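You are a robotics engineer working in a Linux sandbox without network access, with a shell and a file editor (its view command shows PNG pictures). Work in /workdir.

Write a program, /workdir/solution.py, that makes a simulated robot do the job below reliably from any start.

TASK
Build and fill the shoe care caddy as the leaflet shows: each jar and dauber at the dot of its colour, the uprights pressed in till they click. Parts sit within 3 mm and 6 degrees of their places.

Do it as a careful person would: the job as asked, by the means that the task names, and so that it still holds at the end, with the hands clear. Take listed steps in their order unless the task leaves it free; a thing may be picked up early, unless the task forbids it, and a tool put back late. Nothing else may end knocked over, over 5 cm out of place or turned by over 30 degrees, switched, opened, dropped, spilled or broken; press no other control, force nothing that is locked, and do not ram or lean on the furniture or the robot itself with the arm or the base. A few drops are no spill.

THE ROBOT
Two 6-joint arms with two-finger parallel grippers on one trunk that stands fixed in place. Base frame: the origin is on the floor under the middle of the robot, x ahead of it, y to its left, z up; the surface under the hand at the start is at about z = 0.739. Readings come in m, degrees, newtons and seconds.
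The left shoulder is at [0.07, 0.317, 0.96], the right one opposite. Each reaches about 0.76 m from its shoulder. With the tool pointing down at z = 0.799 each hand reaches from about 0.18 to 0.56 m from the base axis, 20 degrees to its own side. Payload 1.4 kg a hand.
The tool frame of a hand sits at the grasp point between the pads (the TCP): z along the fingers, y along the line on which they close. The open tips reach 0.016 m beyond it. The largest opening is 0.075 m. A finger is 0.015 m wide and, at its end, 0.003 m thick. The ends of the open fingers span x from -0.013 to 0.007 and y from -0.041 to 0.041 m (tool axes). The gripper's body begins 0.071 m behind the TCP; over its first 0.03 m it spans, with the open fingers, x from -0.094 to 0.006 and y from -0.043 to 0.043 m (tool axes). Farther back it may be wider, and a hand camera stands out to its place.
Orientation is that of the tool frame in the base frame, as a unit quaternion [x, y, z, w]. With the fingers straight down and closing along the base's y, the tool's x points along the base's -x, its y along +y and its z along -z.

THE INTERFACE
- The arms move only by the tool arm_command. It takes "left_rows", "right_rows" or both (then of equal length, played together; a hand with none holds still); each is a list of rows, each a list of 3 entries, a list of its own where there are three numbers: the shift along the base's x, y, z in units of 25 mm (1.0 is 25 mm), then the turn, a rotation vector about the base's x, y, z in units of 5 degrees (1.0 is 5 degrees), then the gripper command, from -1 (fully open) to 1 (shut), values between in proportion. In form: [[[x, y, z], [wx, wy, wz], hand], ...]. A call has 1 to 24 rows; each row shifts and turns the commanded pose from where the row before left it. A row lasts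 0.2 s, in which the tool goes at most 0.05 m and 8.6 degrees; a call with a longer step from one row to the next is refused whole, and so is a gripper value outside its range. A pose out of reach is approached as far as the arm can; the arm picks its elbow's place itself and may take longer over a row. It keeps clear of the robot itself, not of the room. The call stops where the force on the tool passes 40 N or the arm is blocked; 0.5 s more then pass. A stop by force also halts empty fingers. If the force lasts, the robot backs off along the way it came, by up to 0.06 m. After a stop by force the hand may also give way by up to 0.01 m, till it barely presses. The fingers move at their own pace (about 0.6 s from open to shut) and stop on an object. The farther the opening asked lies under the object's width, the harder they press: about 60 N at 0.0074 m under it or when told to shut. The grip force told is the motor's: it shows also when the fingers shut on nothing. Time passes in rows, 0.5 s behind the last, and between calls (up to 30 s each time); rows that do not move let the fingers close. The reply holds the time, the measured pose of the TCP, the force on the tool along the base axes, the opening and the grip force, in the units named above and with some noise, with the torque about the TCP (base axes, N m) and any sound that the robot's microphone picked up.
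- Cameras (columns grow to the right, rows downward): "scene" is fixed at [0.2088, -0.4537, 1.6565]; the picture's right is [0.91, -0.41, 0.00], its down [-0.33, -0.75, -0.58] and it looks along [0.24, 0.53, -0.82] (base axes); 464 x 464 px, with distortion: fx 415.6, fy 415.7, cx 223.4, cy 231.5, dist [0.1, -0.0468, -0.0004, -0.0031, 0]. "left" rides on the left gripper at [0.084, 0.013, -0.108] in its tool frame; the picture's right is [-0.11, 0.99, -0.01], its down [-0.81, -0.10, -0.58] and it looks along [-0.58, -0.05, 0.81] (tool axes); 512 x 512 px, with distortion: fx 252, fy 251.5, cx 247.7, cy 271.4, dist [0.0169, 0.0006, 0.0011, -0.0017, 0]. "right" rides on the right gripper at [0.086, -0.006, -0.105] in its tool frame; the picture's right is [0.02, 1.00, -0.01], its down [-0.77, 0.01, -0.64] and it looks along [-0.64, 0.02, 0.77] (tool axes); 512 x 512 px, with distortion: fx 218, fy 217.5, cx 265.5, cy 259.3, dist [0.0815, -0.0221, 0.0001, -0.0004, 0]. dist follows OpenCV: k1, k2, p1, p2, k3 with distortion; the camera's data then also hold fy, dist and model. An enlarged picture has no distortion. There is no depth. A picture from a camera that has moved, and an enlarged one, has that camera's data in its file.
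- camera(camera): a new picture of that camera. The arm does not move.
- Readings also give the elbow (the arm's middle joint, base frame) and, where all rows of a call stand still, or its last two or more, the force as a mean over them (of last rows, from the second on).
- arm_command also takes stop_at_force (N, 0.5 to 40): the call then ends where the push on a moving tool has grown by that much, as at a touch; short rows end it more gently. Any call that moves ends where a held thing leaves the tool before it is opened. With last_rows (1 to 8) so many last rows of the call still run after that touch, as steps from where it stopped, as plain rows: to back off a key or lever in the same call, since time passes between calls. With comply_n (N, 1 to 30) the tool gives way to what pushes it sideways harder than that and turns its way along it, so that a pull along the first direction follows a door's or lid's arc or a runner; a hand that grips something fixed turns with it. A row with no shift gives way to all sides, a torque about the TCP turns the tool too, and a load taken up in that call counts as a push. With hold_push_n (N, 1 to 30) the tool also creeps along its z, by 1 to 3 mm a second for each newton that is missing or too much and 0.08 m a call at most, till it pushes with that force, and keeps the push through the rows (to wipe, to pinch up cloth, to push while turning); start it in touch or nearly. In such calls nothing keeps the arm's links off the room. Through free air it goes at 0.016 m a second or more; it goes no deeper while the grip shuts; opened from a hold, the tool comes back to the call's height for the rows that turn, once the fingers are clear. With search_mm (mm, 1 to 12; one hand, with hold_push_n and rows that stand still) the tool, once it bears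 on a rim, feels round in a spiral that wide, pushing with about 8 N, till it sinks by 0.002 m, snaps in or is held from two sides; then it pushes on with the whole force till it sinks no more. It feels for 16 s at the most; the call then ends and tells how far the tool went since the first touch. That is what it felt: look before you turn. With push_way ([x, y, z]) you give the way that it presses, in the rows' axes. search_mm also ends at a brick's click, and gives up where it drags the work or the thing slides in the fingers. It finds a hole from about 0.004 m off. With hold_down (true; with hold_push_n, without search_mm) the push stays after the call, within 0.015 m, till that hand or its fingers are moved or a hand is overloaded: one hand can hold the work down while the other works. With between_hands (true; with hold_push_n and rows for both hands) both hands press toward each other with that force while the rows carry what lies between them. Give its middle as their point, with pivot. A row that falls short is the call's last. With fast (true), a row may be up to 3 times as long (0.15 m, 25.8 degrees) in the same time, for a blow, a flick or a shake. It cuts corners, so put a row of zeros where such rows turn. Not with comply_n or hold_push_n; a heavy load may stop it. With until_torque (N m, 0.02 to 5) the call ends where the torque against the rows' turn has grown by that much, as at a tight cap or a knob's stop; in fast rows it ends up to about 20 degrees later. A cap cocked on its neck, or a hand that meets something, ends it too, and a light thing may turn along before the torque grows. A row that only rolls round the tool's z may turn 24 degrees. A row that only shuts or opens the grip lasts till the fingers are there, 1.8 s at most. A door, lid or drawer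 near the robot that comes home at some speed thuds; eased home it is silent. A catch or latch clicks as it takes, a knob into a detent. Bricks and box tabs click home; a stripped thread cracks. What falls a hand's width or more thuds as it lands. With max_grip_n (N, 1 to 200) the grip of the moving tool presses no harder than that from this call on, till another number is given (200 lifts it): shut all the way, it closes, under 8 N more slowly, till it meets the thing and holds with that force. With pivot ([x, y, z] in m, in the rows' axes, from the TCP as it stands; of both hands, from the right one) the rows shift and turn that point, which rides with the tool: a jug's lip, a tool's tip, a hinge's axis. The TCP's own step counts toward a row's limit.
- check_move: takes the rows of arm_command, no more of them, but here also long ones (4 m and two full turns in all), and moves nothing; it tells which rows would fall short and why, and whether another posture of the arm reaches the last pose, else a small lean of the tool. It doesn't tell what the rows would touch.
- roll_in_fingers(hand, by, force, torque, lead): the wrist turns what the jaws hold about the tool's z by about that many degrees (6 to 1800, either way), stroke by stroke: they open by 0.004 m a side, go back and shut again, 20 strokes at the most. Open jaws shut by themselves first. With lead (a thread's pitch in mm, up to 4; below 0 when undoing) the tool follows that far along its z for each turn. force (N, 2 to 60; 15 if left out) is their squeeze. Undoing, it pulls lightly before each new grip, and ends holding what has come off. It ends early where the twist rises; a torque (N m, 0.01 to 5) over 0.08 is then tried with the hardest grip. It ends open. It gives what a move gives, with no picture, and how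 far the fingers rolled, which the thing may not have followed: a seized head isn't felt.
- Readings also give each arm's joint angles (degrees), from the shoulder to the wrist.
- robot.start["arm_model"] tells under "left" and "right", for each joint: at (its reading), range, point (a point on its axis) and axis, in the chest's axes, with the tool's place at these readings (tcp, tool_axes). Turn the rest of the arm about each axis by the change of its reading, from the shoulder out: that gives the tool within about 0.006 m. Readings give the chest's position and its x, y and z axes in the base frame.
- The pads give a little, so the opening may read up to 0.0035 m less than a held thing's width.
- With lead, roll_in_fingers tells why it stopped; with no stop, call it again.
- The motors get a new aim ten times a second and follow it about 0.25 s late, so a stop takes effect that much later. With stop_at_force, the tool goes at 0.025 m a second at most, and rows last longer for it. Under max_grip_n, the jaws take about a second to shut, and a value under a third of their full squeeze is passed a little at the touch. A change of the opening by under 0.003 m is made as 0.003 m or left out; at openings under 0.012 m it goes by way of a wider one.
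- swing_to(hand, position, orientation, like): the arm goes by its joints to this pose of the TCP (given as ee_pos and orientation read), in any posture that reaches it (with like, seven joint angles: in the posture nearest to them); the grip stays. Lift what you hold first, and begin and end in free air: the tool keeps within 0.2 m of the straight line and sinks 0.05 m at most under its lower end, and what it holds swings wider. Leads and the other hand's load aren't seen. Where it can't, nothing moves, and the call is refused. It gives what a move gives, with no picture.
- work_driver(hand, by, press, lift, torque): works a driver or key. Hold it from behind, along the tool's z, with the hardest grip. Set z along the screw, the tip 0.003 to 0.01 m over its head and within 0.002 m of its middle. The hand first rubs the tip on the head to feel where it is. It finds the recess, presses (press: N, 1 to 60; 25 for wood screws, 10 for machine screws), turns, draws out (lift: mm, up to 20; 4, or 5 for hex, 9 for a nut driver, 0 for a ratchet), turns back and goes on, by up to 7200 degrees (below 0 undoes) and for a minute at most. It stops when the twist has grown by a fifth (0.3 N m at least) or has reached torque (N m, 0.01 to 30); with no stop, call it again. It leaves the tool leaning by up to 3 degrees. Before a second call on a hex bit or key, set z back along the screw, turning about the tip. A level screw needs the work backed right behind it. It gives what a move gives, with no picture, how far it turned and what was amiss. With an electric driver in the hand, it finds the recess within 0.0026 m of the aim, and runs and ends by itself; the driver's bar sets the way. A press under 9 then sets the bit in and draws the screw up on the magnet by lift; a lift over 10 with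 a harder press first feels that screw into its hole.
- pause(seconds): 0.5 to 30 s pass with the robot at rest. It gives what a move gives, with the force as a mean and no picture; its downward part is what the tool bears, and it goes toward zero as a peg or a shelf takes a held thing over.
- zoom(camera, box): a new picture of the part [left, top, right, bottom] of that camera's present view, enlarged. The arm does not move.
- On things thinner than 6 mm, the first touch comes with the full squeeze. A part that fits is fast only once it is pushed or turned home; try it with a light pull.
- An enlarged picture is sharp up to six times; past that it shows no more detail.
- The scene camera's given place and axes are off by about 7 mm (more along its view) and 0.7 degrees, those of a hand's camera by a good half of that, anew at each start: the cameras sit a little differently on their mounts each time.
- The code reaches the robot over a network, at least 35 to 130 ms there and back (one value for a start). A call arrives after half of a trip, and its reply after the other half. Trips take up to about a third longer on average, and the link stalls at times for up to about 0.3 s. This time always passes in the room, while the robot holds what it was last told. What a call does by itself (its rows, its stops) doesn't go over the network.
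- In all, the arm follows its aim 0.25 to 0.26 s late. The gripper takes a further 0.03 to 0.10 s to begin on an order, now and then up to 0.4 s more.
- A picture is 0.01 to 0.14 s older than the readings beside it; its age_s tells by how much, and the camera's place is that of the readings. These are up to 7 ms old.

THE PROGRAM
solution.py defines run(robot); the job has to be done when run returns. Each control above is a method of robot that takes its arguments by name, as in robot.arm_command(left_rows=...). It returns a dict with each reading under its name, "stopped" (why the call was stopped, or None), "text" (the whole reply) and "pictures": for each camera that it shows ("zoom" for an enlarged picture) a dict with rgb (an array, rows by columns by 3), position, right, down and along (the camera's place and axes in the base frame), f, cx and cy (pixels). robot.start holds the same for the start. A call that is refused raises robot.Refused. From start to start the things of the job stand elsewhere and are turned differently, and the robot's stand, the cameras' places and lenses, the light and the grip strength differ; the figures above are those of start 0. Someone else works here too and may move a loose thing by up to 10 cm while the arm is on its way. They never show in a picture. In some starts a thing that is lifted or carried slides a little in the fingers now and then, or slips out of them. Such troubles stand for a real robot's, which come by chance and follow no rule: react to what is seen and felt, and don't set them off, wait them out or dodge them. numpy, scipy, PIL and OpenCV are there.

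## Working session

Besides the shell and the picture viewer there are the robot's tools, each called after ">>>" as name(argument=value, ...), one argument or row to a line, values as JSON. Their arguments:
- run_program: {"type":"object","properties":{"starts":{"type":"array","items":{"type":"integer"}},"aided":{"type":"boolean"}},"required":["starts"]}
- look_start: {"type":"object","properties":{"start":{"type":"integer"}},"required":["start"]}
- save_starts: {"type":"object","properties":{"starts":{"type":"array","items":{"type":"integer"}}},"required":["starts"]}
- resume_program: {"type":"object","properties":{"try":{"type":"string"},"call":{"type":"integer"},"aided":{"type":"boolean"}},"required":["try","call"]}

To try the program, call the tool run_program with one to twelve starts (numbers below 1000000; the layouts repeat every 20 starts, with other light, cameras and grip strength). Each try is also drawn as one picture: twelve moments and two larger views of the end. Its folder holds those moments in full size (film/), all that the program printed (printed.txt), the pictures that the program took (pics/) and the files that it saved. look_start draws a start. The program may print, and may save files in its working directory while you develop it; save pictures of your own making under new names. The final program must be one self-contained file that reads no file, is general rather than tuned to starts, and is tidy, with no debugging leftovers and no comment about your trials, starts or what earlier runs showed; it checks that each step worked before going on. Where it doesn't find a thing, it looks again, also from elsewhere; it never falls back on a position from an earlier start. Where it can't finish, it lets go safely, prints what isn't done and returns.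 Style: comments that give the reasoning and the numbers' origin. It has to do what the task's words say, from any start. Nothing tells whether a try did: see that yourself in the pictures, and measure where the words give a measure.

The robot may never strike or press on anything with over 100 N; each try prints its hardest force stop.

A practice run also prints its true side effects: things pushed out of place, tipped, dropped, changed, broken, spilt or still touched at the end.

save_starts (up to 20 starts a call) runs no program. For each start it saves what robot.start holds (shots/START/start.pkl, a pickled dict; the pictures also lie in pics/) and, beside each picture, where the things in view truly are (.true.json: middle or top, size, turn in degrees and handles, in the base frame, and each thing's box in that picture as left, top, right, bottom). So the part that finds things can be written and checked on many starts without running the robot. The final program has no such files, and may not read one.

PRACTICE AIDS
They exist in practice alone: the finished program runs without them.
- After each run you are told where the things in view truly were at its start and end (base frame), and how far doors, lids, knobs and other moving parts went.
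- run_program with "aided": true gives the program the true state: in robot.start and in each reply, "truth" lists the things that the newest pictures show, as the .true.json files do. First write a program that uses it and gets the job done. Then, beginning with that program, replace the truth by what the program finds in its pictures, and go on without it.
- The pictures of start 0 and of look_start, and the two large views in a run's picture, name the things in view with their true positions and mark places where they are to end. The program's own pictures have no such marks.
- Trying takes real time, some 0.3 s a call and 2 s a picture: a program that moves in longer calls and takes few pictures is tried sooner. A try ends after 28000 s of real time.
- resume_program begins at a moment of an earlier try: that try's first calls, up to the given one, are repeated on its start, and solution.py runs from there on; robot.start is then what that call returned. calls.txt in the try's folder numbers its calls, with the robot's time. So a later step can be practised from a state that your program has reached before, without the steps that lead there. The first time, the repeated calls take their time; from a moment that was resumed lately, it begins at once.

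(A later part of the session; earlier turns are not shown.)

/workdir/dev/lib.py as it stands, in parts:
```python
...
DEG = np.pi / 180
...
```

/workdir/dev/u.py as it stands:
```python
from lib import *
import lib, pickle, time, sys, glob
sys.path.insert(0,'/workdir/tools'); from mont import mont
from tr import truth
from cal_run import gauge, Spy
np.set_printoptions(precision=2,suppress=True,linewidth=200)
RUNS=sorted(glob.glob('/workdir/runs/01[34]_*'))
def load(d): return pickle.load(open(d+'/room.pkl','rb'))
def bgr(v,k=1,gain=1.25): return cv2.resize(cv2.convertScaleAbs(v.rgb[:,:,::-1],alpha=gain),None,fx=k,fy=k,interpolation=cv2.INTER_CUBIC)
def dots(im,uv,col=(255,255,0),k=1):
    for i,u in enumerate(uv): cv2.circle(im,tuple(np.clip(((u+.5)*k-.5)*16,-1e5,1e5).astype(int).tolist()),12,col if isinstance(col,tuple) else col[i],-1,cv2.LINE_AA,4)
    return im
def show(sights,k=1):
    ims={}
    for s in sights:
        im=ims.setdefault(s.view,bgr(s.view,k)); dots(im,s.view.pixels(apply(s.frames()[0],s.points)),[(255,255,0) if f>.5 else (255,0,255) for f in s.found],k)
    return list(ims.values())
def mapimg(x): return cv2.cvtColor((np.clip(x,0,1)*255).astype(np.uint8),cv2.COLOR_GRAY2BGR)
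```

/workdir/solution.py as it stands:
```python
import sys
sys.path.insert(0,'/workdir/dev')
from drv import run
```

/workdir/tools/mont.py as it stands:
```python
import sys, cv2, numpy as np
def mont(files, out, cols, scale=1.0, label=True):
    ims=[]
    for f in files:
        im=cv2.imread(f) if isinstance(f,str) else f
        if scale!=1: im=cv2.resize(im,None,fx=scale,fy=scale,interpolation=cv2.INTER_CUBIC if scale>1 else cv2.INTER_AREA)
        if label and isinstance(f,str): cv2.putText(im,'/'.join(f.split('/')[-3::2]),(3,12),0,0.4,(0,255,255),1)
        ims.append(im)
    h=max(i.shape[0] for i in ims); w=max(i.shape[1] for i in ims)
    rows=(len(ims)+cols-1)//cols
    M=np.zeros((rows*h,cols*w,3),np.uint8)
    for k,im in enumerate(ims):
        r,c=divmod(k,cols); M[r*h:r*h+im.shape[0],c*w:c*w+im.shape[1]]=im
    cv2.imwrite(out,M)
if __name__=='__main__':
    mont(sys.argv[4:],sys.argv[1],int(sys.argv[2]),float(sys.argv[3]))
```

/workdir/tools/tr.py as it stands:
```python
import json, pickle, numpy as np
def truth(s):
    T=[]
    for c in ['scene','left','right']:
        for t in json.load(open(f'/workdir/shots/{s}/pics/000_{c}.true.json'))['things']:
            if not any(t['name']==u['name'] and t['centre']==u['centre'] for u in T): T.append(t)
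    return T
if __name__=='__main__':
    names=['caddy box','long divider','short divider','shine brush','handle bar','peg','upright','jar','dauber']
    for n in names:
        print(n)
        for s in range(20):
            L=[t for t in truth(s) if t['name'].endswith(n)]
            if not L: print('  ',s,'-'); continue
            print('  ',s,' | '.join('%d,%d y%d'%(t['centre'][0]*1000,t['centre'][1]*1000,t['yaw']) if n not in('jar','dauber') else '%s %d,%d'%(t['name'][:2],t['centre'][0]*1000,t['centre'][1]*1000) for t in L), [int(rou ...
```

```bash
cd /workdir; tools/L 623 686 | grep '^  [0-9]' | cut -d m -f1;  tools/L 833 991 | grep '^  ' | cut -d m -f1; cd dev; python - <<'E'
from u import *
M=pickle.load(open('../runs/018_start13/moves.pkl','rb'))
for n,name,k,c,q,j,f,h in M:
    if 843<n<885: print(n,k,(q-q0)/DEG,(c-q)/DEG)
    q0=q
E
```

```text
  641 off -0.0 -0.8 48.3 rot -0.6 -0.7 -0.0 lag 3 1 3 
  648 off 0.7 0.5 33.4 rot -0.0 -0.2 -0.0 lag 2 0 1 
  655 off -1.0 -0.3 27.9 rot 0.0 0.2 -0.0 lag 1 0 0 
  662 off -0.9 -0.5 28.9 rot -0.1 0.2 0.0 lag 2 0 1 
  666 off -0.3 -0.1 24.2 rot 0.2 0.4 -0.0 lag 2 1 1 
  669 off 0.0 -0.4 21.0 rot -0.0 0.2 0.0 lag 2 1 -0 
  672 off 0.1 -0.1 17.7 rot 0.2 0.1 -0.0 lag 2 1 -2 
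  675 off -0.3 0.5 12.0 rot 0.2 0.3 -0.0 lag 3 1 -1 
  678 off 0.2 -0.3 7.4 rot -0.2 -0.3 -0.0 lag 3 1 -2 
  681 off -0.4 0.1 1.5 rot -0.3 0.1 0.0 lag 2 -0 -1 
  684 off -0.2 0.3 1.0 rot -0.2 -0.1 -0.0 lag 1 -0 -4 
  855 off -1.9 -1.4 43.9 rot -1.2 0.7 0.5 lag 3 -1 3 
  858 off 0.2 -1.8 32.1 rot -0.6 0.2 0.6 lag 3 -1 3 
  865 off 0.9 0.7 29.6 rot 0.1 -0.1 -0.1 lag 3 -1 1 
  871 off 0.4 -0.5 29.1 rot -0.1 0.0 0.1 lag 2 -0 2 
  874 off 0.4 -0.3 25.9 rot 0.7 -0.1 0.0 lag 2 -0 1 
  877 off -0.2 -0.5 20.1 rot 0.1 0.1 -0.1 lag 2 0 2 
  880 off -0.2 0.2 16.2 rot 0.0 -0.2 -0.1 lag 3 0 1 
  883 off -0.2 0.1 11.3 rot 0.0 -0.2 -0.1 lag 3 0 0 
  886 off -0.0 0.2 6.3 rot -0.1 -0.1 -0.1 lag 3 -0 0 
  889 off 0.0 0.1 2.6 rot -0.3 -0.1 0.3 lag 3 -1 -1 
  892 off -0.0 0.5 2.5 rot 0.0 0.1 0.1 lag 3 -1 -6 
  895 off -0.0 0.4 2.6 rot 0.4 0.1 0.2 lag 3 -1 -6 
  898 off -0.0 0.4 2.4 rot 0.3 0.1 0.2 lag 3 0 -10 
  901 off -0.1 0.5 2.4 rot 0.3 0.1 -0.2 lag 3 -0 -10 
  904 off -0.0 0.4 2.3 rot 0.3 -0.0 -0.2 lag 3 -0 -14 
  !! 905 None ["left joints allow a turn about the tool's z of: [160.0, -80.0]", 'heard: snap']
  907 off 0.0 0.1 1.4 rot -0.1 0.1 -0.2 lag 3 -1 -13 
  932 off 0.0 0.9 43.6 rot 0.2 -2.0 -0.6 lag 2 -1 3 
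  935 off 0.1 -0.3 32.0 rot -0.1 -0.3 -0.0 lag 2 -1 3 
  942 off -1.0 -1.1 26.2 rot -0.1 0.1 -0.2 lag 3 -1 5 
  949 off 0.1 -0.5 28.9 rot -0.1 0.1 -0.2 lag 2 -1 2 
  953 off -0.5 -0.2 21.6 rot -0.1 0.2 -0.2 lag 1 -1 4 
  956 off -0.3 -0.2 16.7 rot 0.1 -0.1 0.0 lag 2 -1 4 
  959 off -0.2 -0.1 15.5 rot 0.1 -0.1 -0.1 lag 2 -0 1 
  962 off -0.3 0.0 11.1 rot -0.0 0.1 -0.2 lag 3 0 0 
  965 off -0.2 -0.1 5.8 rot 0.0 -0.1 -0.2 lag 3 -0 0 
  968 off -0.0 -0.1 5.0 rot 0.1 -0.1 -0.3 lag 3 1 -3 
  971 off -0.1 -0.0 2.4 rot 0.2 -0.1 -0.3 lag 3 0 -1 
  974 off -0.0 -0.0 2.4 rot 0.2 -0.1 -0.5 lag 3 0 -5 
  977 off 0.0 -0.1 2.4 rot 0.0 -0.1 -0.5 lag 3 1 -5 
  980 off -0.0 -0.0 2.4 rot 0.1 -0.0 -0.5 lag 3 1 -9 
  983 off 0.0 -0.1 2.4 rot 0.2 -0.1 -0.5 lag 3 1 -10 
  986 off 0.0 -0.1 2.4 rot 0.2 -0.1 -0.4 lag 3 1 -13 
  989 off -0.1 0.2 2.3 rot -0.1 0.1 -0.1 lag 2 1 -14 
844 1 [-0.07 -1.2   1.13 -1.02  0.03 -0.26] [-0.2  -0.31 -0.41  0.46 -0.13 -0.41]
845 1 [ 0.04  0.35 -1.22  0.99 -0.05  0.04] [-0.28 -0.   -0.11  0.16 -0.07 -0.3 ]
846 1 [-0.02 -0.   -0.11  0.13  0.12 -0.01] [-0.26 -0.    0.    0.03 -0.2  -0.28]
847 2 [-0.05 -0.03 -0.36  0.4  -0.01  0.08] [-0.21 -0.13 -0.89  1.04 -0.19 -0.35]
848 3 [ 0.05 -0.1  -2.9   3.12 -0.03 -0.08] [-0.19 -0.2  -0.34  0.44 -0.15 -0.34]
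849 2 [ 0.    0.06 -2.06  2.   -0.    0.  ] [-0.17 -0.41 -0.13  0.33 -0.12 -0.32]
850 5 [ 0.02 -0.11 -4.6   4.47  0.06  0.03] [-0.16 -0.11 -0.66  0.68 -0.15 -0.32]
851 16 [ 48.98 -46.79  79.98 -55.99   1.21  49.59] [ 0.45 -0.23  0.14  0.05 -0.09  0.48]
852 19 [-76.18   1.44 -13.27  37.21   0.22 -57.32] [-0.39  0.03 -0.8   0.58 -0.13 -0.65]
853 1 [-0.31  0.15 -0.95  0.5  -0.23 -0.32] [-0.46 -0.07 -0.66  0.65 -0.02 -0.97]
856 2 [-0.23 -0.06  2.83 -3.48  0.01 -0.18] [-0.53 -0.67  0.01 -0.07  0.05 -0.58]
859 1 [-0.02 -0.86  1.79 -1.98  0.11  0.31] [-0.45 -0.21 -0.57  0.35 -0.05 -0.26]
860 1 [ 0.03  0.24 -0.45  0.45 -0.08  0.24] [-0.4   0.03 -0.7   0.32 -0.07 -0.17]
861 1 [ 0.08  0.23 -0.24 -0.   -0.04  0.19] [-0.44  0.03 -0.59  0.29 -0.04 -0.27]
862 1 [-0.08 -0.04  0.05 -0.1   0.09 -0.06] [-0.39  0.08 -0.54  0.36 -0.1  -0.31]
863 1 [0. 0. 0. 0. 0. 0.] [-0.34  0.13 -0.48  0.43 -0.17 -0.36]
866 1 [-0.11 -0.02  0.31 -0.13  0.03  0.12] [-0.2   0.08 -0.6   0.56 -0.15 -0.54]
867 1 [ 0.21  0.05 -0.09  0.12 -0.09 -0.04] [-0.28 -0.02 -0.62  0.56 -0.04 -0.69]
868 1 [-0.1   0.02 -0.22  0.12  0.08  0.03] [-0.25 -0.14 -0.42  0.46  0.   -0.87]
869 1 [ 0.01  0.04 -0.06  0.2   0.08 -0.34] [-0.23 -0.3  -0.16  0.15 -0.04 -0.71]
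872 3 [-0.05  0.    0.96 -1.3   0.11 -0.01] [-0.15 -0.06 -0.16  0.12 -0.13 -0.58]
875 3 [ 0.31  1.16  0.06 -0.57 -0.11  0.12] [-0.1  -0.   -0.38  0.23 -0.37 -0.39]
878 3 [ 0.27  0.35  0.6  -1.01 -0.31  0.11] [-0.2   0.24 -0.41  0.13 -0.23 -0.47]
881 3 [-0.05  0.35  0.72 -1.06  0.01 -0.05] [-0.36  0.45 -0.53  0.17 -0.04 -0.66]
884 3 [-0.13  0.71  0.43 -0.96  0.05 -0.02] [-0.46  0.39 -0.46  0.18  0.16 -0.93]
```

```bash
cd /workdir; ls exp; for r in 011_start2 012_start14; do cat runs/$r/solution.py | head -40; done; ls runs/018_start13/r*.jpg | tail -3; cd dev; python - <<'E'
from u import *
M=pickle.load(open('../runs/018_start13/moves.pkl','rb'))
for n,name,k,c,q,j,f,h in M:
    if n>991: print(n,k,(q/DEG).round(),(c-q)/DEG,f)
E
```

```text
__pycache__
cal1.py
cal2.py
cal3.py
cal4.py
j.py
j2.py
kin.py
meas.py
survey_exp.py
vis.py
import sys; sys.path.insert(0,'/workdir/exp')
from kin import *
def sp(h,*q):
    s=-SIDE[h]; return fk(h,np.array(q)*[s,1,1,1,s,s]*D)
def run(robot):
    b=Bot(robot); rng=np.random.default_rng(0); L=[]
    park={h:sp(h,10,-12,13,77,0,0) for h in SIDE}
    def rec(h,tag,d):
        p=robot.camera(camera=h)['pictures'][h]
        L.append(dict(h=h,tag=tag,d=d,cmd=b.cmd[h].copy(),cam={k:v for k,v in p.items() if k!='rgb'},r={k:v for k,v in b.r.items() if k not in('pictures','text','truth')}))
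    def find(n):
        for c in('right','left','scene'):
            for t in robot.camera(camera=c)['truth']:
                if t['name']==n: return t
    try:
        for h in SIDE: b.path(h,[up(b.cmd[h],max(0,1.0-b.cmd[h][2,3]))])
        for h in SIDE: b.go(h,park[h])
        for h in SIDE:
            n=0
            while n<7:
                T=tool((rng.uniform(.3,.6),SIDE[h]*rng.uniform(0,.25),rng.uniform(.93,.96) if h=='left' else rng.uniform(.84,.95)),rng.uniform(-90,90),rng.uniform(0,45),-SIDE[h]*30)
                q=ik(h,T)
                if q is None or np.any(q>HI-6*D) or np.any(q<LO+6*D): continue
                n+=1; b.go(h,T); d=np.sign(rng.normal(size=6))
                for sg,amp in((1,3),(-1,3),(-1,3),(-1,1),(-1,1),(1,1)):
                    b.path(h,[fk(h,q-sg*d*amp*D*k) for k in(1,1,.66,.33,0,0)]); rec(h,(n,amp),sg*d)
            b.go(h,park[h])
        pickle.dump(L,open('j.pkl','wb'))
        h='right'
        for name,off in(('shine brush',0.05),('handle bar',0.09)):
            t=find(name); print(t['centre'],t['yaw']); a=np.array([np.cos(t['yaw']*D),np.sin(t['yaw']*D),0]); c=np.array(t['centre'][:2]+[t['foot_top_z'][1]])
            P=min([c+off*a,c-off*a],key=lambda p:np.hypot(p[0]-.06,p[1]+.3)); az=np.degrees(np.arctan2(P[1]+.3,P[0]-.06)); u=np.array([np.cos(az*D),np.sin(az*D),0])
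            for tl in range(0,70,3):
                T=tool(P,az,tl)@pose(p=(-.005,0,-.015))
                if ik(h,T) is not None and ik(h,up(T,.05)) is not None: break
            b.g[h]=1; b.go(h,up(T,.05)); settle(b,h,up(T,.04)); z=[]
            for k in range(16):
                b.path(h,[up(b.cmd[h],-.005)]); z.append(b.r[h+'_ee_pos'][2])
                if k>3 and z[-4]-z[-1]<.004: break
            print(name,tl,np.round(np.array(z)*1000),b.r[h+'_wrist_force']); b.shot(h)
import sys; sys.path.insert(0,'/workdir/exp')
from kin import *
def sp(h,*q):
    s=-SIDE[h]; return fk(h,np.array(q)*[s,1,1,1,s,s]*D)
def run(robot):
    b=Bot(robot); L=[]; h='right'
    def rec(tag):
        p=robot.camera(camera=h)['pictures'][h]
        L.append(dict(h=h,tag=tag,cmd=b.cmd[h].copy(),cam={k:v for k,v in p.items() if k!='rgb'},r={k:v for k,v in b.r.items() if k not in('pictures','truth')}))
    T=tool((.36,-.14,.80),10,10,25); b.g[h]=1
    b.go(h,up(T,.1)); b.path(h,[T]); q=ik(h,T)
    for i in range(6): b.path(h,[T]); rec('zero')
    for i in range(20): b.path(h,[pose(p=(0,.0003*(i+1),0))@T]); rec('y')
    b.path(h,[T])
    for i in range(20): b.path(h,[pose(p=(.0003*(i+1),0,0))@T]); rec('x')
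    for i in range(10): b.path(h,[fk(h,q-1.2*D*k) for k in(1,1,.7,.5,.35,.25,.15,.1,.05,.02,0)]); rec('slow')
    for i in range(10): b.path(h,[fk(h,q-1.0*D*(1-k/23)*(-1)**(k//2)) for k in range(24)]); rec('dither')
    for i in range(20): b.path(h,[up(T,-.001*(i+1))]); rec('z')
    for i in range(14): b.path(h,[up(T,-.04-.004*(i+1))]*3); rec('press')
    b.path(h,[T])
    pickle.dump(L,open('j.pkl','wb'))
runs/018_start13/r0913.jpg
runs/018_start13/r0994.jpg
runs/018_start13/r1003.jpg
992 19 [ 10. -12.  13.  77.   0.  -1.] [ 0.15 -0.15 -0.37  0.16 -0.11  0.74] [-1.4 -1.   0.2]
993 17 [-27.  61. -25.  15.   4.  87.] [-0.08  0.69 -1.27  0.66  0.25 -0.5 ] [-3.   0.4  0.3]
995 4 [-26.  68. -35.  17.   4.  87.] [-0.02  0.58 -1.17  0.98  0.53 -0.53] [-6.9  2.6  0.4]
996 1 [-26.  70. -37.  18.   4.  86.] [ 0.1   0.56 -1.29  1.15  0.23 -0.24] [-0.8  1.   1.6]
997 2 [-26.  73. -42.  20.   4.  87.] [ 0.16  0.63 -1.23  0.99  0.07  0.04] [-2.8  1.   0.3]
998 18 [-37.  53.   3.  -3.  11.  78.] [-0.16 -0.73 -0.03  0.23  0.18 -0.11] [ 0.6 -1.7 -0.9]
999 4 [-37.  49.   3.   1.  11.  78.] [-0.13 -0.67 -0.37  0.52  0.17 -0.08] [-1.1  1.3 -0.8]
1000 18 [-13.  37.  -3.  24. -15.   3.] [-0.04 -0.27 -1.19  1.34 -0.09 -0.64] [ 0.2  0.2 -1.2]
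1002 15 [-41.  47. -22.  39.  20. -61.] [-0.09  0.27 -0.88  1.02  0.06 -0.49] [-0.2 -0.3  0.6]
```

```bash
cd /workdir; cat dev/cfg.txt; ls -t runs | head -3; sed -n 40,60p runs/011_start2/solution.py; python tools/mont.py tmp/a.png 2 .7 runs/018_start13/r0994.jpg runs/018_start13/r1003.jpg
```

```text
dict(resume=('017_start13',623),skip=['red jar'])
018_start13
017_start13
016_start13
            print(name,tl,np.round(np.array(z)*1000),b.r[h+'_wrist_force']); b.shot(h)
            for k in range(3):
                b.path(h,[pose(p=-u*.01*j)@b.cmd[h] for j in(1,2,3)]); t=find(name); print(b.r[h+'_ee_pos'],b.r[h+'_wrist_force'],t['centre'],t['yaw'],t['tilt'])
            b.path(h,[up(b.cmd[h],.07)]); b.go(h,park[h])
    finally: pass
```

View /workdir/tmp/a.png

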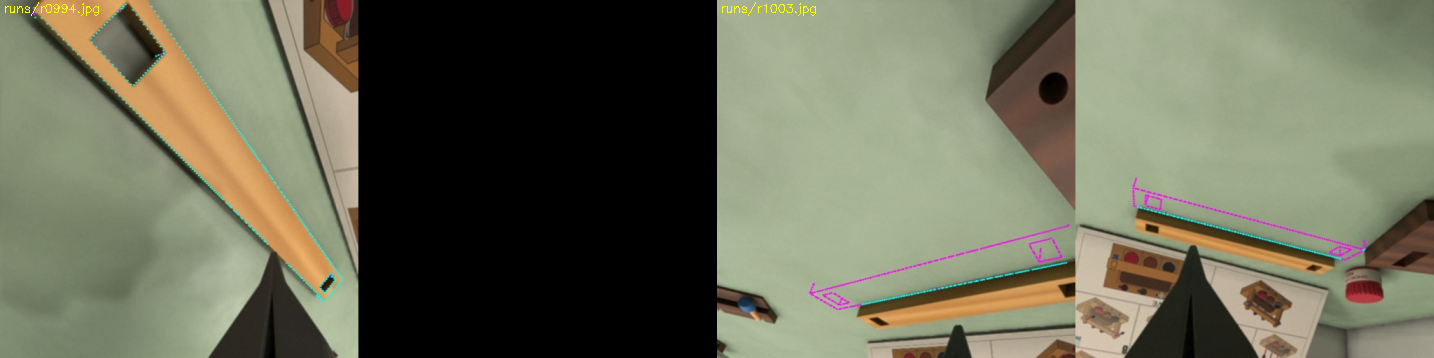

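```bash
cd /workdir && wc -l src/*.py && cat src/00_head.py src/10_geometry.py src/20_shapes.py
```

```text
   15 src/00_head.py
   80 src/10_geometry.py
  129 src/20_shapes.py
  159 src/25_kit.py
  213 src/30_vision.py
  249 src/40_arm.py
  164 src/50_room.py
  216 src/55_calibrate.py
  260 src/60_find.py
  193 src/65_plan.py
   72 src/70_handle.py
  128 src/75_seat.py
   86 src/80_job.py
 1964 total
"""Build and fill the shoe care caddy."""
import collections
import functools
import itertools

import cv2
import numpy as np
from scipy import ndimage
from scipy.optimize import least_squares
from scipy.spatial import ConvexHull
from scipy.spatial.transform import Rotation


class Trouble(Exception):
    """A step did not work. The text says what was seen or felt."""
# ------------------------------------------------------------------------------------------------
# Poses are 4 x 4 matrices in metres and radians. Most helpers also take whole stacks of them.
# ------------------------------------------------------------------------------------------------
MM = 0.001
DEG = np.pi / 180
X, Y, Z = 0, 1, 2
UP = np.array([0.0, 0.0, 1.0])
RANDOM = np.random.default_rng(0)
inverse = np.linalg.inv


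def length(vectors):
    return np.linalg.norm(vectors, axis=-1)


def unit(vectors):
    return vectors / (length(vectors)[..., None] + 1e-12)


def shift(step):
    step = np.asarray(step, float)
    pose = np.tile(np.eye(4), step.shape[:-1] + (1, 1))
    pose[..., :3, 3] = step
    return pose


def spin(axis, angle):
    angle = np.asarray(angle, float)
    pose = np.tile(np.eye(4), angle.shape + (1, 1))
    u, v = (axis + 1) % 3, (axis + 2) % 3
    pose[..., u, u] = pose[..., v, v] = np.cos(angle)
    pose[..., v, u] = np.sin(angle)
    pose[..., u, v] = -np.sin(angle)
    return pose


def place(pose, point):
    """One point, carried by a pose or by each pose of a stack."""
    return pose[..., :3, :3] @ np.asarray(point, float) + pose[..., :3, 3]


def apply(pose, points):
    """A list of points, carried by a pose or by each pose of a stack."""
    return points @ np.swapaxes(pose[..., :3, :3], -1, -2) + pose[..., None, :3, 3]


def nudge(change):
    """The pose for six numbers: a shift and a rotation vector."""
    pose = shift(change[:3])
    pose[:3, :3] = cv2.Rodrigues(np.array(change[3:], float))[0]
    return pose


def twist(pose):
    """The six numbers of a pose; undoes nudge."""
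    return np.r_[pose[:3, 3], Rotation.from_matrix(pose[:3, :3]).as_rotvec()]


def difference(start, end):
    """Shift and turn from one pose to another, along the base's axes."""
    return np.r_[end[:3, 3] - start[:3, 3], twist(end @ inverse(start))[3:]]


def advance(pose, change):
    """A pose shifted, and turned about its own origin, along the base's axes; undoes difference."""
    return shift(pose[:3, 3]) @ nudge(change) @ shift(-pose[:3, 3]) @ pose


def heading(pose):
    return np.arctan2(pose[..., Y, X], pose[..., X, X])


def spread(millimetres, degrees):
    """Six standard deviations from one or three for the shift and one or three for the turn."""
    return np.r_[np.ones(3) * millimetres * MM, np.ones(3) * degrees * DEG]


def grid(*axes):
    """All combinations of the given values, one in each row."""
    return np.array(list(itertools.product(*axes)), float)
# ------------------------------------------------------------------------------------------------
# Shapes: convex pieces to test clearance and lines of sight, and edges to match with pictures.
# ------------------------------------------------------------------------------------------------
# A piece is bounded along these directions: exact for a block, a twelve-sided prism for a cylinder.
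BOUNDS = np.vstack([spin(Z, np.arange(6) * 30 * DEG)[:, :3, X], UP])
EDGE_STEP = 1.5 * MM


class Piece:
    """A part of a shape, in mm. An edge is its two ends and the normals of its two faces."""

    def __init__(self, solids, edges):
        self.solids = solids
        self.edges = np.array(edges, float)
        self.paint = "wood"

    def painted(self, paint):
        self.paint = paint
        return self


def blocks(added, removed=()):
    """Blocks (x0, x1, y0, y1, z0, z1), less those removed, with the creases that result."""
    spans = np.sort(np.array([*added, *removed], float).reshape(-1, 3, 2), axis=2)
    cuts = [np.unique(spans[:, axis].round(6)) for axis in (X, Y, Z)]
    middles = np.stack(np.meshgrid(*[(c[1:] + c[:-1]) / 2 for c in cuts], indexing="ij"), -1)
    filled = np.zeros(middles.shape[:3], bool)
    for index, span in enumerate(spans):
        filled[((middles > span[:, 0]) & (middles < span[:, 1])).all(-1)] = index < len(added)

    # A grid line is a crease where the four cells round it do not make a flat face.
    edges = []
    for axis, u, v in ((X, Y, Z), (Y, X, Z), (Z, X, Y)):
        cells = np.pad(np.moveaxis(filled, axis, -1), 1).astype(int)
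        crease = cells[1:, 1:] + cells[:-1, :-1] != cells[1:, :-1] + cells[:-1, 1:]
        change = np.diff(crease.astype(int))
        for (i, j, first), (_, _, last) in zip(np.argwhere(change > 0), np.argwhere(change < 0)):
            edge = np.zeros((4, 3))
            edge[:2, axis] = cuts[axis][[first, last]]
            edge[:2, u], edge[:2, v] = cuts[u][i], cuts[v][j]
            edges.append(edge)

    # Cover the filled cells with few blocks, each grown as far as it will go.
    solids, uncovered = [], filled.copy()
    while uncovered.any():
        low = np.argwhere(uncovered)[0]
        high = low + 1
        for axis, (end, step) in itertools.product((Z, X, Y), ((high, 1), (low, -1))):
            while (0 <= end[axis] <= filled.shape[axis]
                   and filled[tuple(map(slice, low, high))].all()):
                end[axis] += step
            end[axis] -= step
        uncovered[tuple(map(slice, low, high))] = False
        solids.append(grid(*[c[[a, b]] for c, a, b in zip(cuts, low, high)]))
    return Piece(solids, edges)


def convex(points):
    hull = ConvexHull(points)
    normals = hull.equations[:, :3]
    edges = [[*points[np.delete(hull.simplices[face], corner)], normals[face], normals[other]]
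             for (face, corner), other in np.ndenumerate(hull.neighbors)
             if other > face and normals[face] @ normals[other] < 0.9999]
    return Piece([points[hull.vertices]], edges)


def circle(centre, radius, axis=Z):
    return centre + radius * spin(axis, np.arange(32) * np.pi / 16)[:, :3, (axis + 1) % 3]


def turned(*profile):
    """A convex body turned about z, from its (radius, height) pairs."""
    return convex(np.vstack([circle(height * UP, radius) for radius, height in profile]))


def ring(centre, radius, axis=Z):
    """The rim of a hole or of a painted dot."""
    points = circle(centre, radius, axis)
    return Piece([], np.stack([points, np.roll(points, 1, 0), 0 * points, 0 * points], 1))


class Shape:
    """Pieces joined and brought to metres at the scale of this kit."""

    def __init__(self, scale, *pieces):
        self.solids = [solid * scale * MM for piece in pieces for solid in piece.solids]
        self.paints = [piece.paint for piece in pieces for _ in piece.solids]
        self.slabs = np.array([np.sort(solid @ BOUNDS.T, axis=0)[[0, -1]] for solid in self.solids])
        self.corners = np.vstack(self.solids)
        self.size = np.ptp(self.corners, axis=0)
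        self.middle = self.corners.min(0) + self.size / 2
        self.radius = length(self.corners - self.middle).max()

        edges = np.vstack([piece.edges for piece in pieces])
        starts, runs = edges[:, 0] * scale * MM, (edges[:, 1] - edges[:, 0]) * scale * MM
        counts = np.ceil(length(runs) / EDGE_STEP).astype(int)
        edge = np.repeat(np.arange(len(edges)), counts)
        along = np.concatenate([(np.arange(count) + 0.5) / count for count in counts])
        self.points = starts[edge] + along[:, None] * runs[edge]
        self.steps = (runs / counts[:, None])[edge]
        self.normals = edges[edge, 2:]
        # Faces that meet at under 50 degrees belong to a curve, which shows only as an outline.
        self.sharp = self.normals.prod(1).sum(1) < np.cos(50 * DEG)
        first_solid = np.cumsum([0] + [len(piece.solids) for piece in pieces[:-1]])
        owner = np.repeat(first_solid, [len(piece.edges) for piece in pieces])[edge]
        self.owner = np.where(self.normals.any((1, 2)), owner, -1)

    def distances(self, points):
        """How far each point is outside each solid at least; negative inside."""
        reach = (points @ BOUNDS.T)[..., None, :]
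        return np.maximum(self.slabs[:, 0] - reach, reach - self.slabs[:, 1]).max(-1)

    def crossed(self, eye, points, margin):
        """For each point and solid, whether the line from the point to the eye runs through it."""
        start = (points @ BOUNDS.T)[:, None]
        run = BOUNDS @ eye - start + 1e-12
        near = (self.slabs[:, 0] - margin - start) / run
        far = (self.slabs[:, 1] + margin - start) / run
        enter, leave = np.minimum(near, far).max(-1), np.maximum(near, far).min(-1)
        return (leave > np.maximum(enter, 0)) & (enter < 1)

    def edges_seen_from(self, eye):
        """Indices of the edge points that show from this place in the shape's own frame."""
        facing = np.einsum("nkj,nj->nk", self.normals, eye - self.points) >= 0
        index = np.flatnonzero(np.where(self.sharp, facing.any(1), facing[:, 0] != facing[:, 1]))
        crossed = self.crossed(eye, self.points[index], -0.1 * MM)
        # A round piece lies inside its own prism; its normals have already told what shows of it.
        crossed &= self.owner[index, None] != np.arange(len(self.solids))
        return index[~crossed.any(1)]
```

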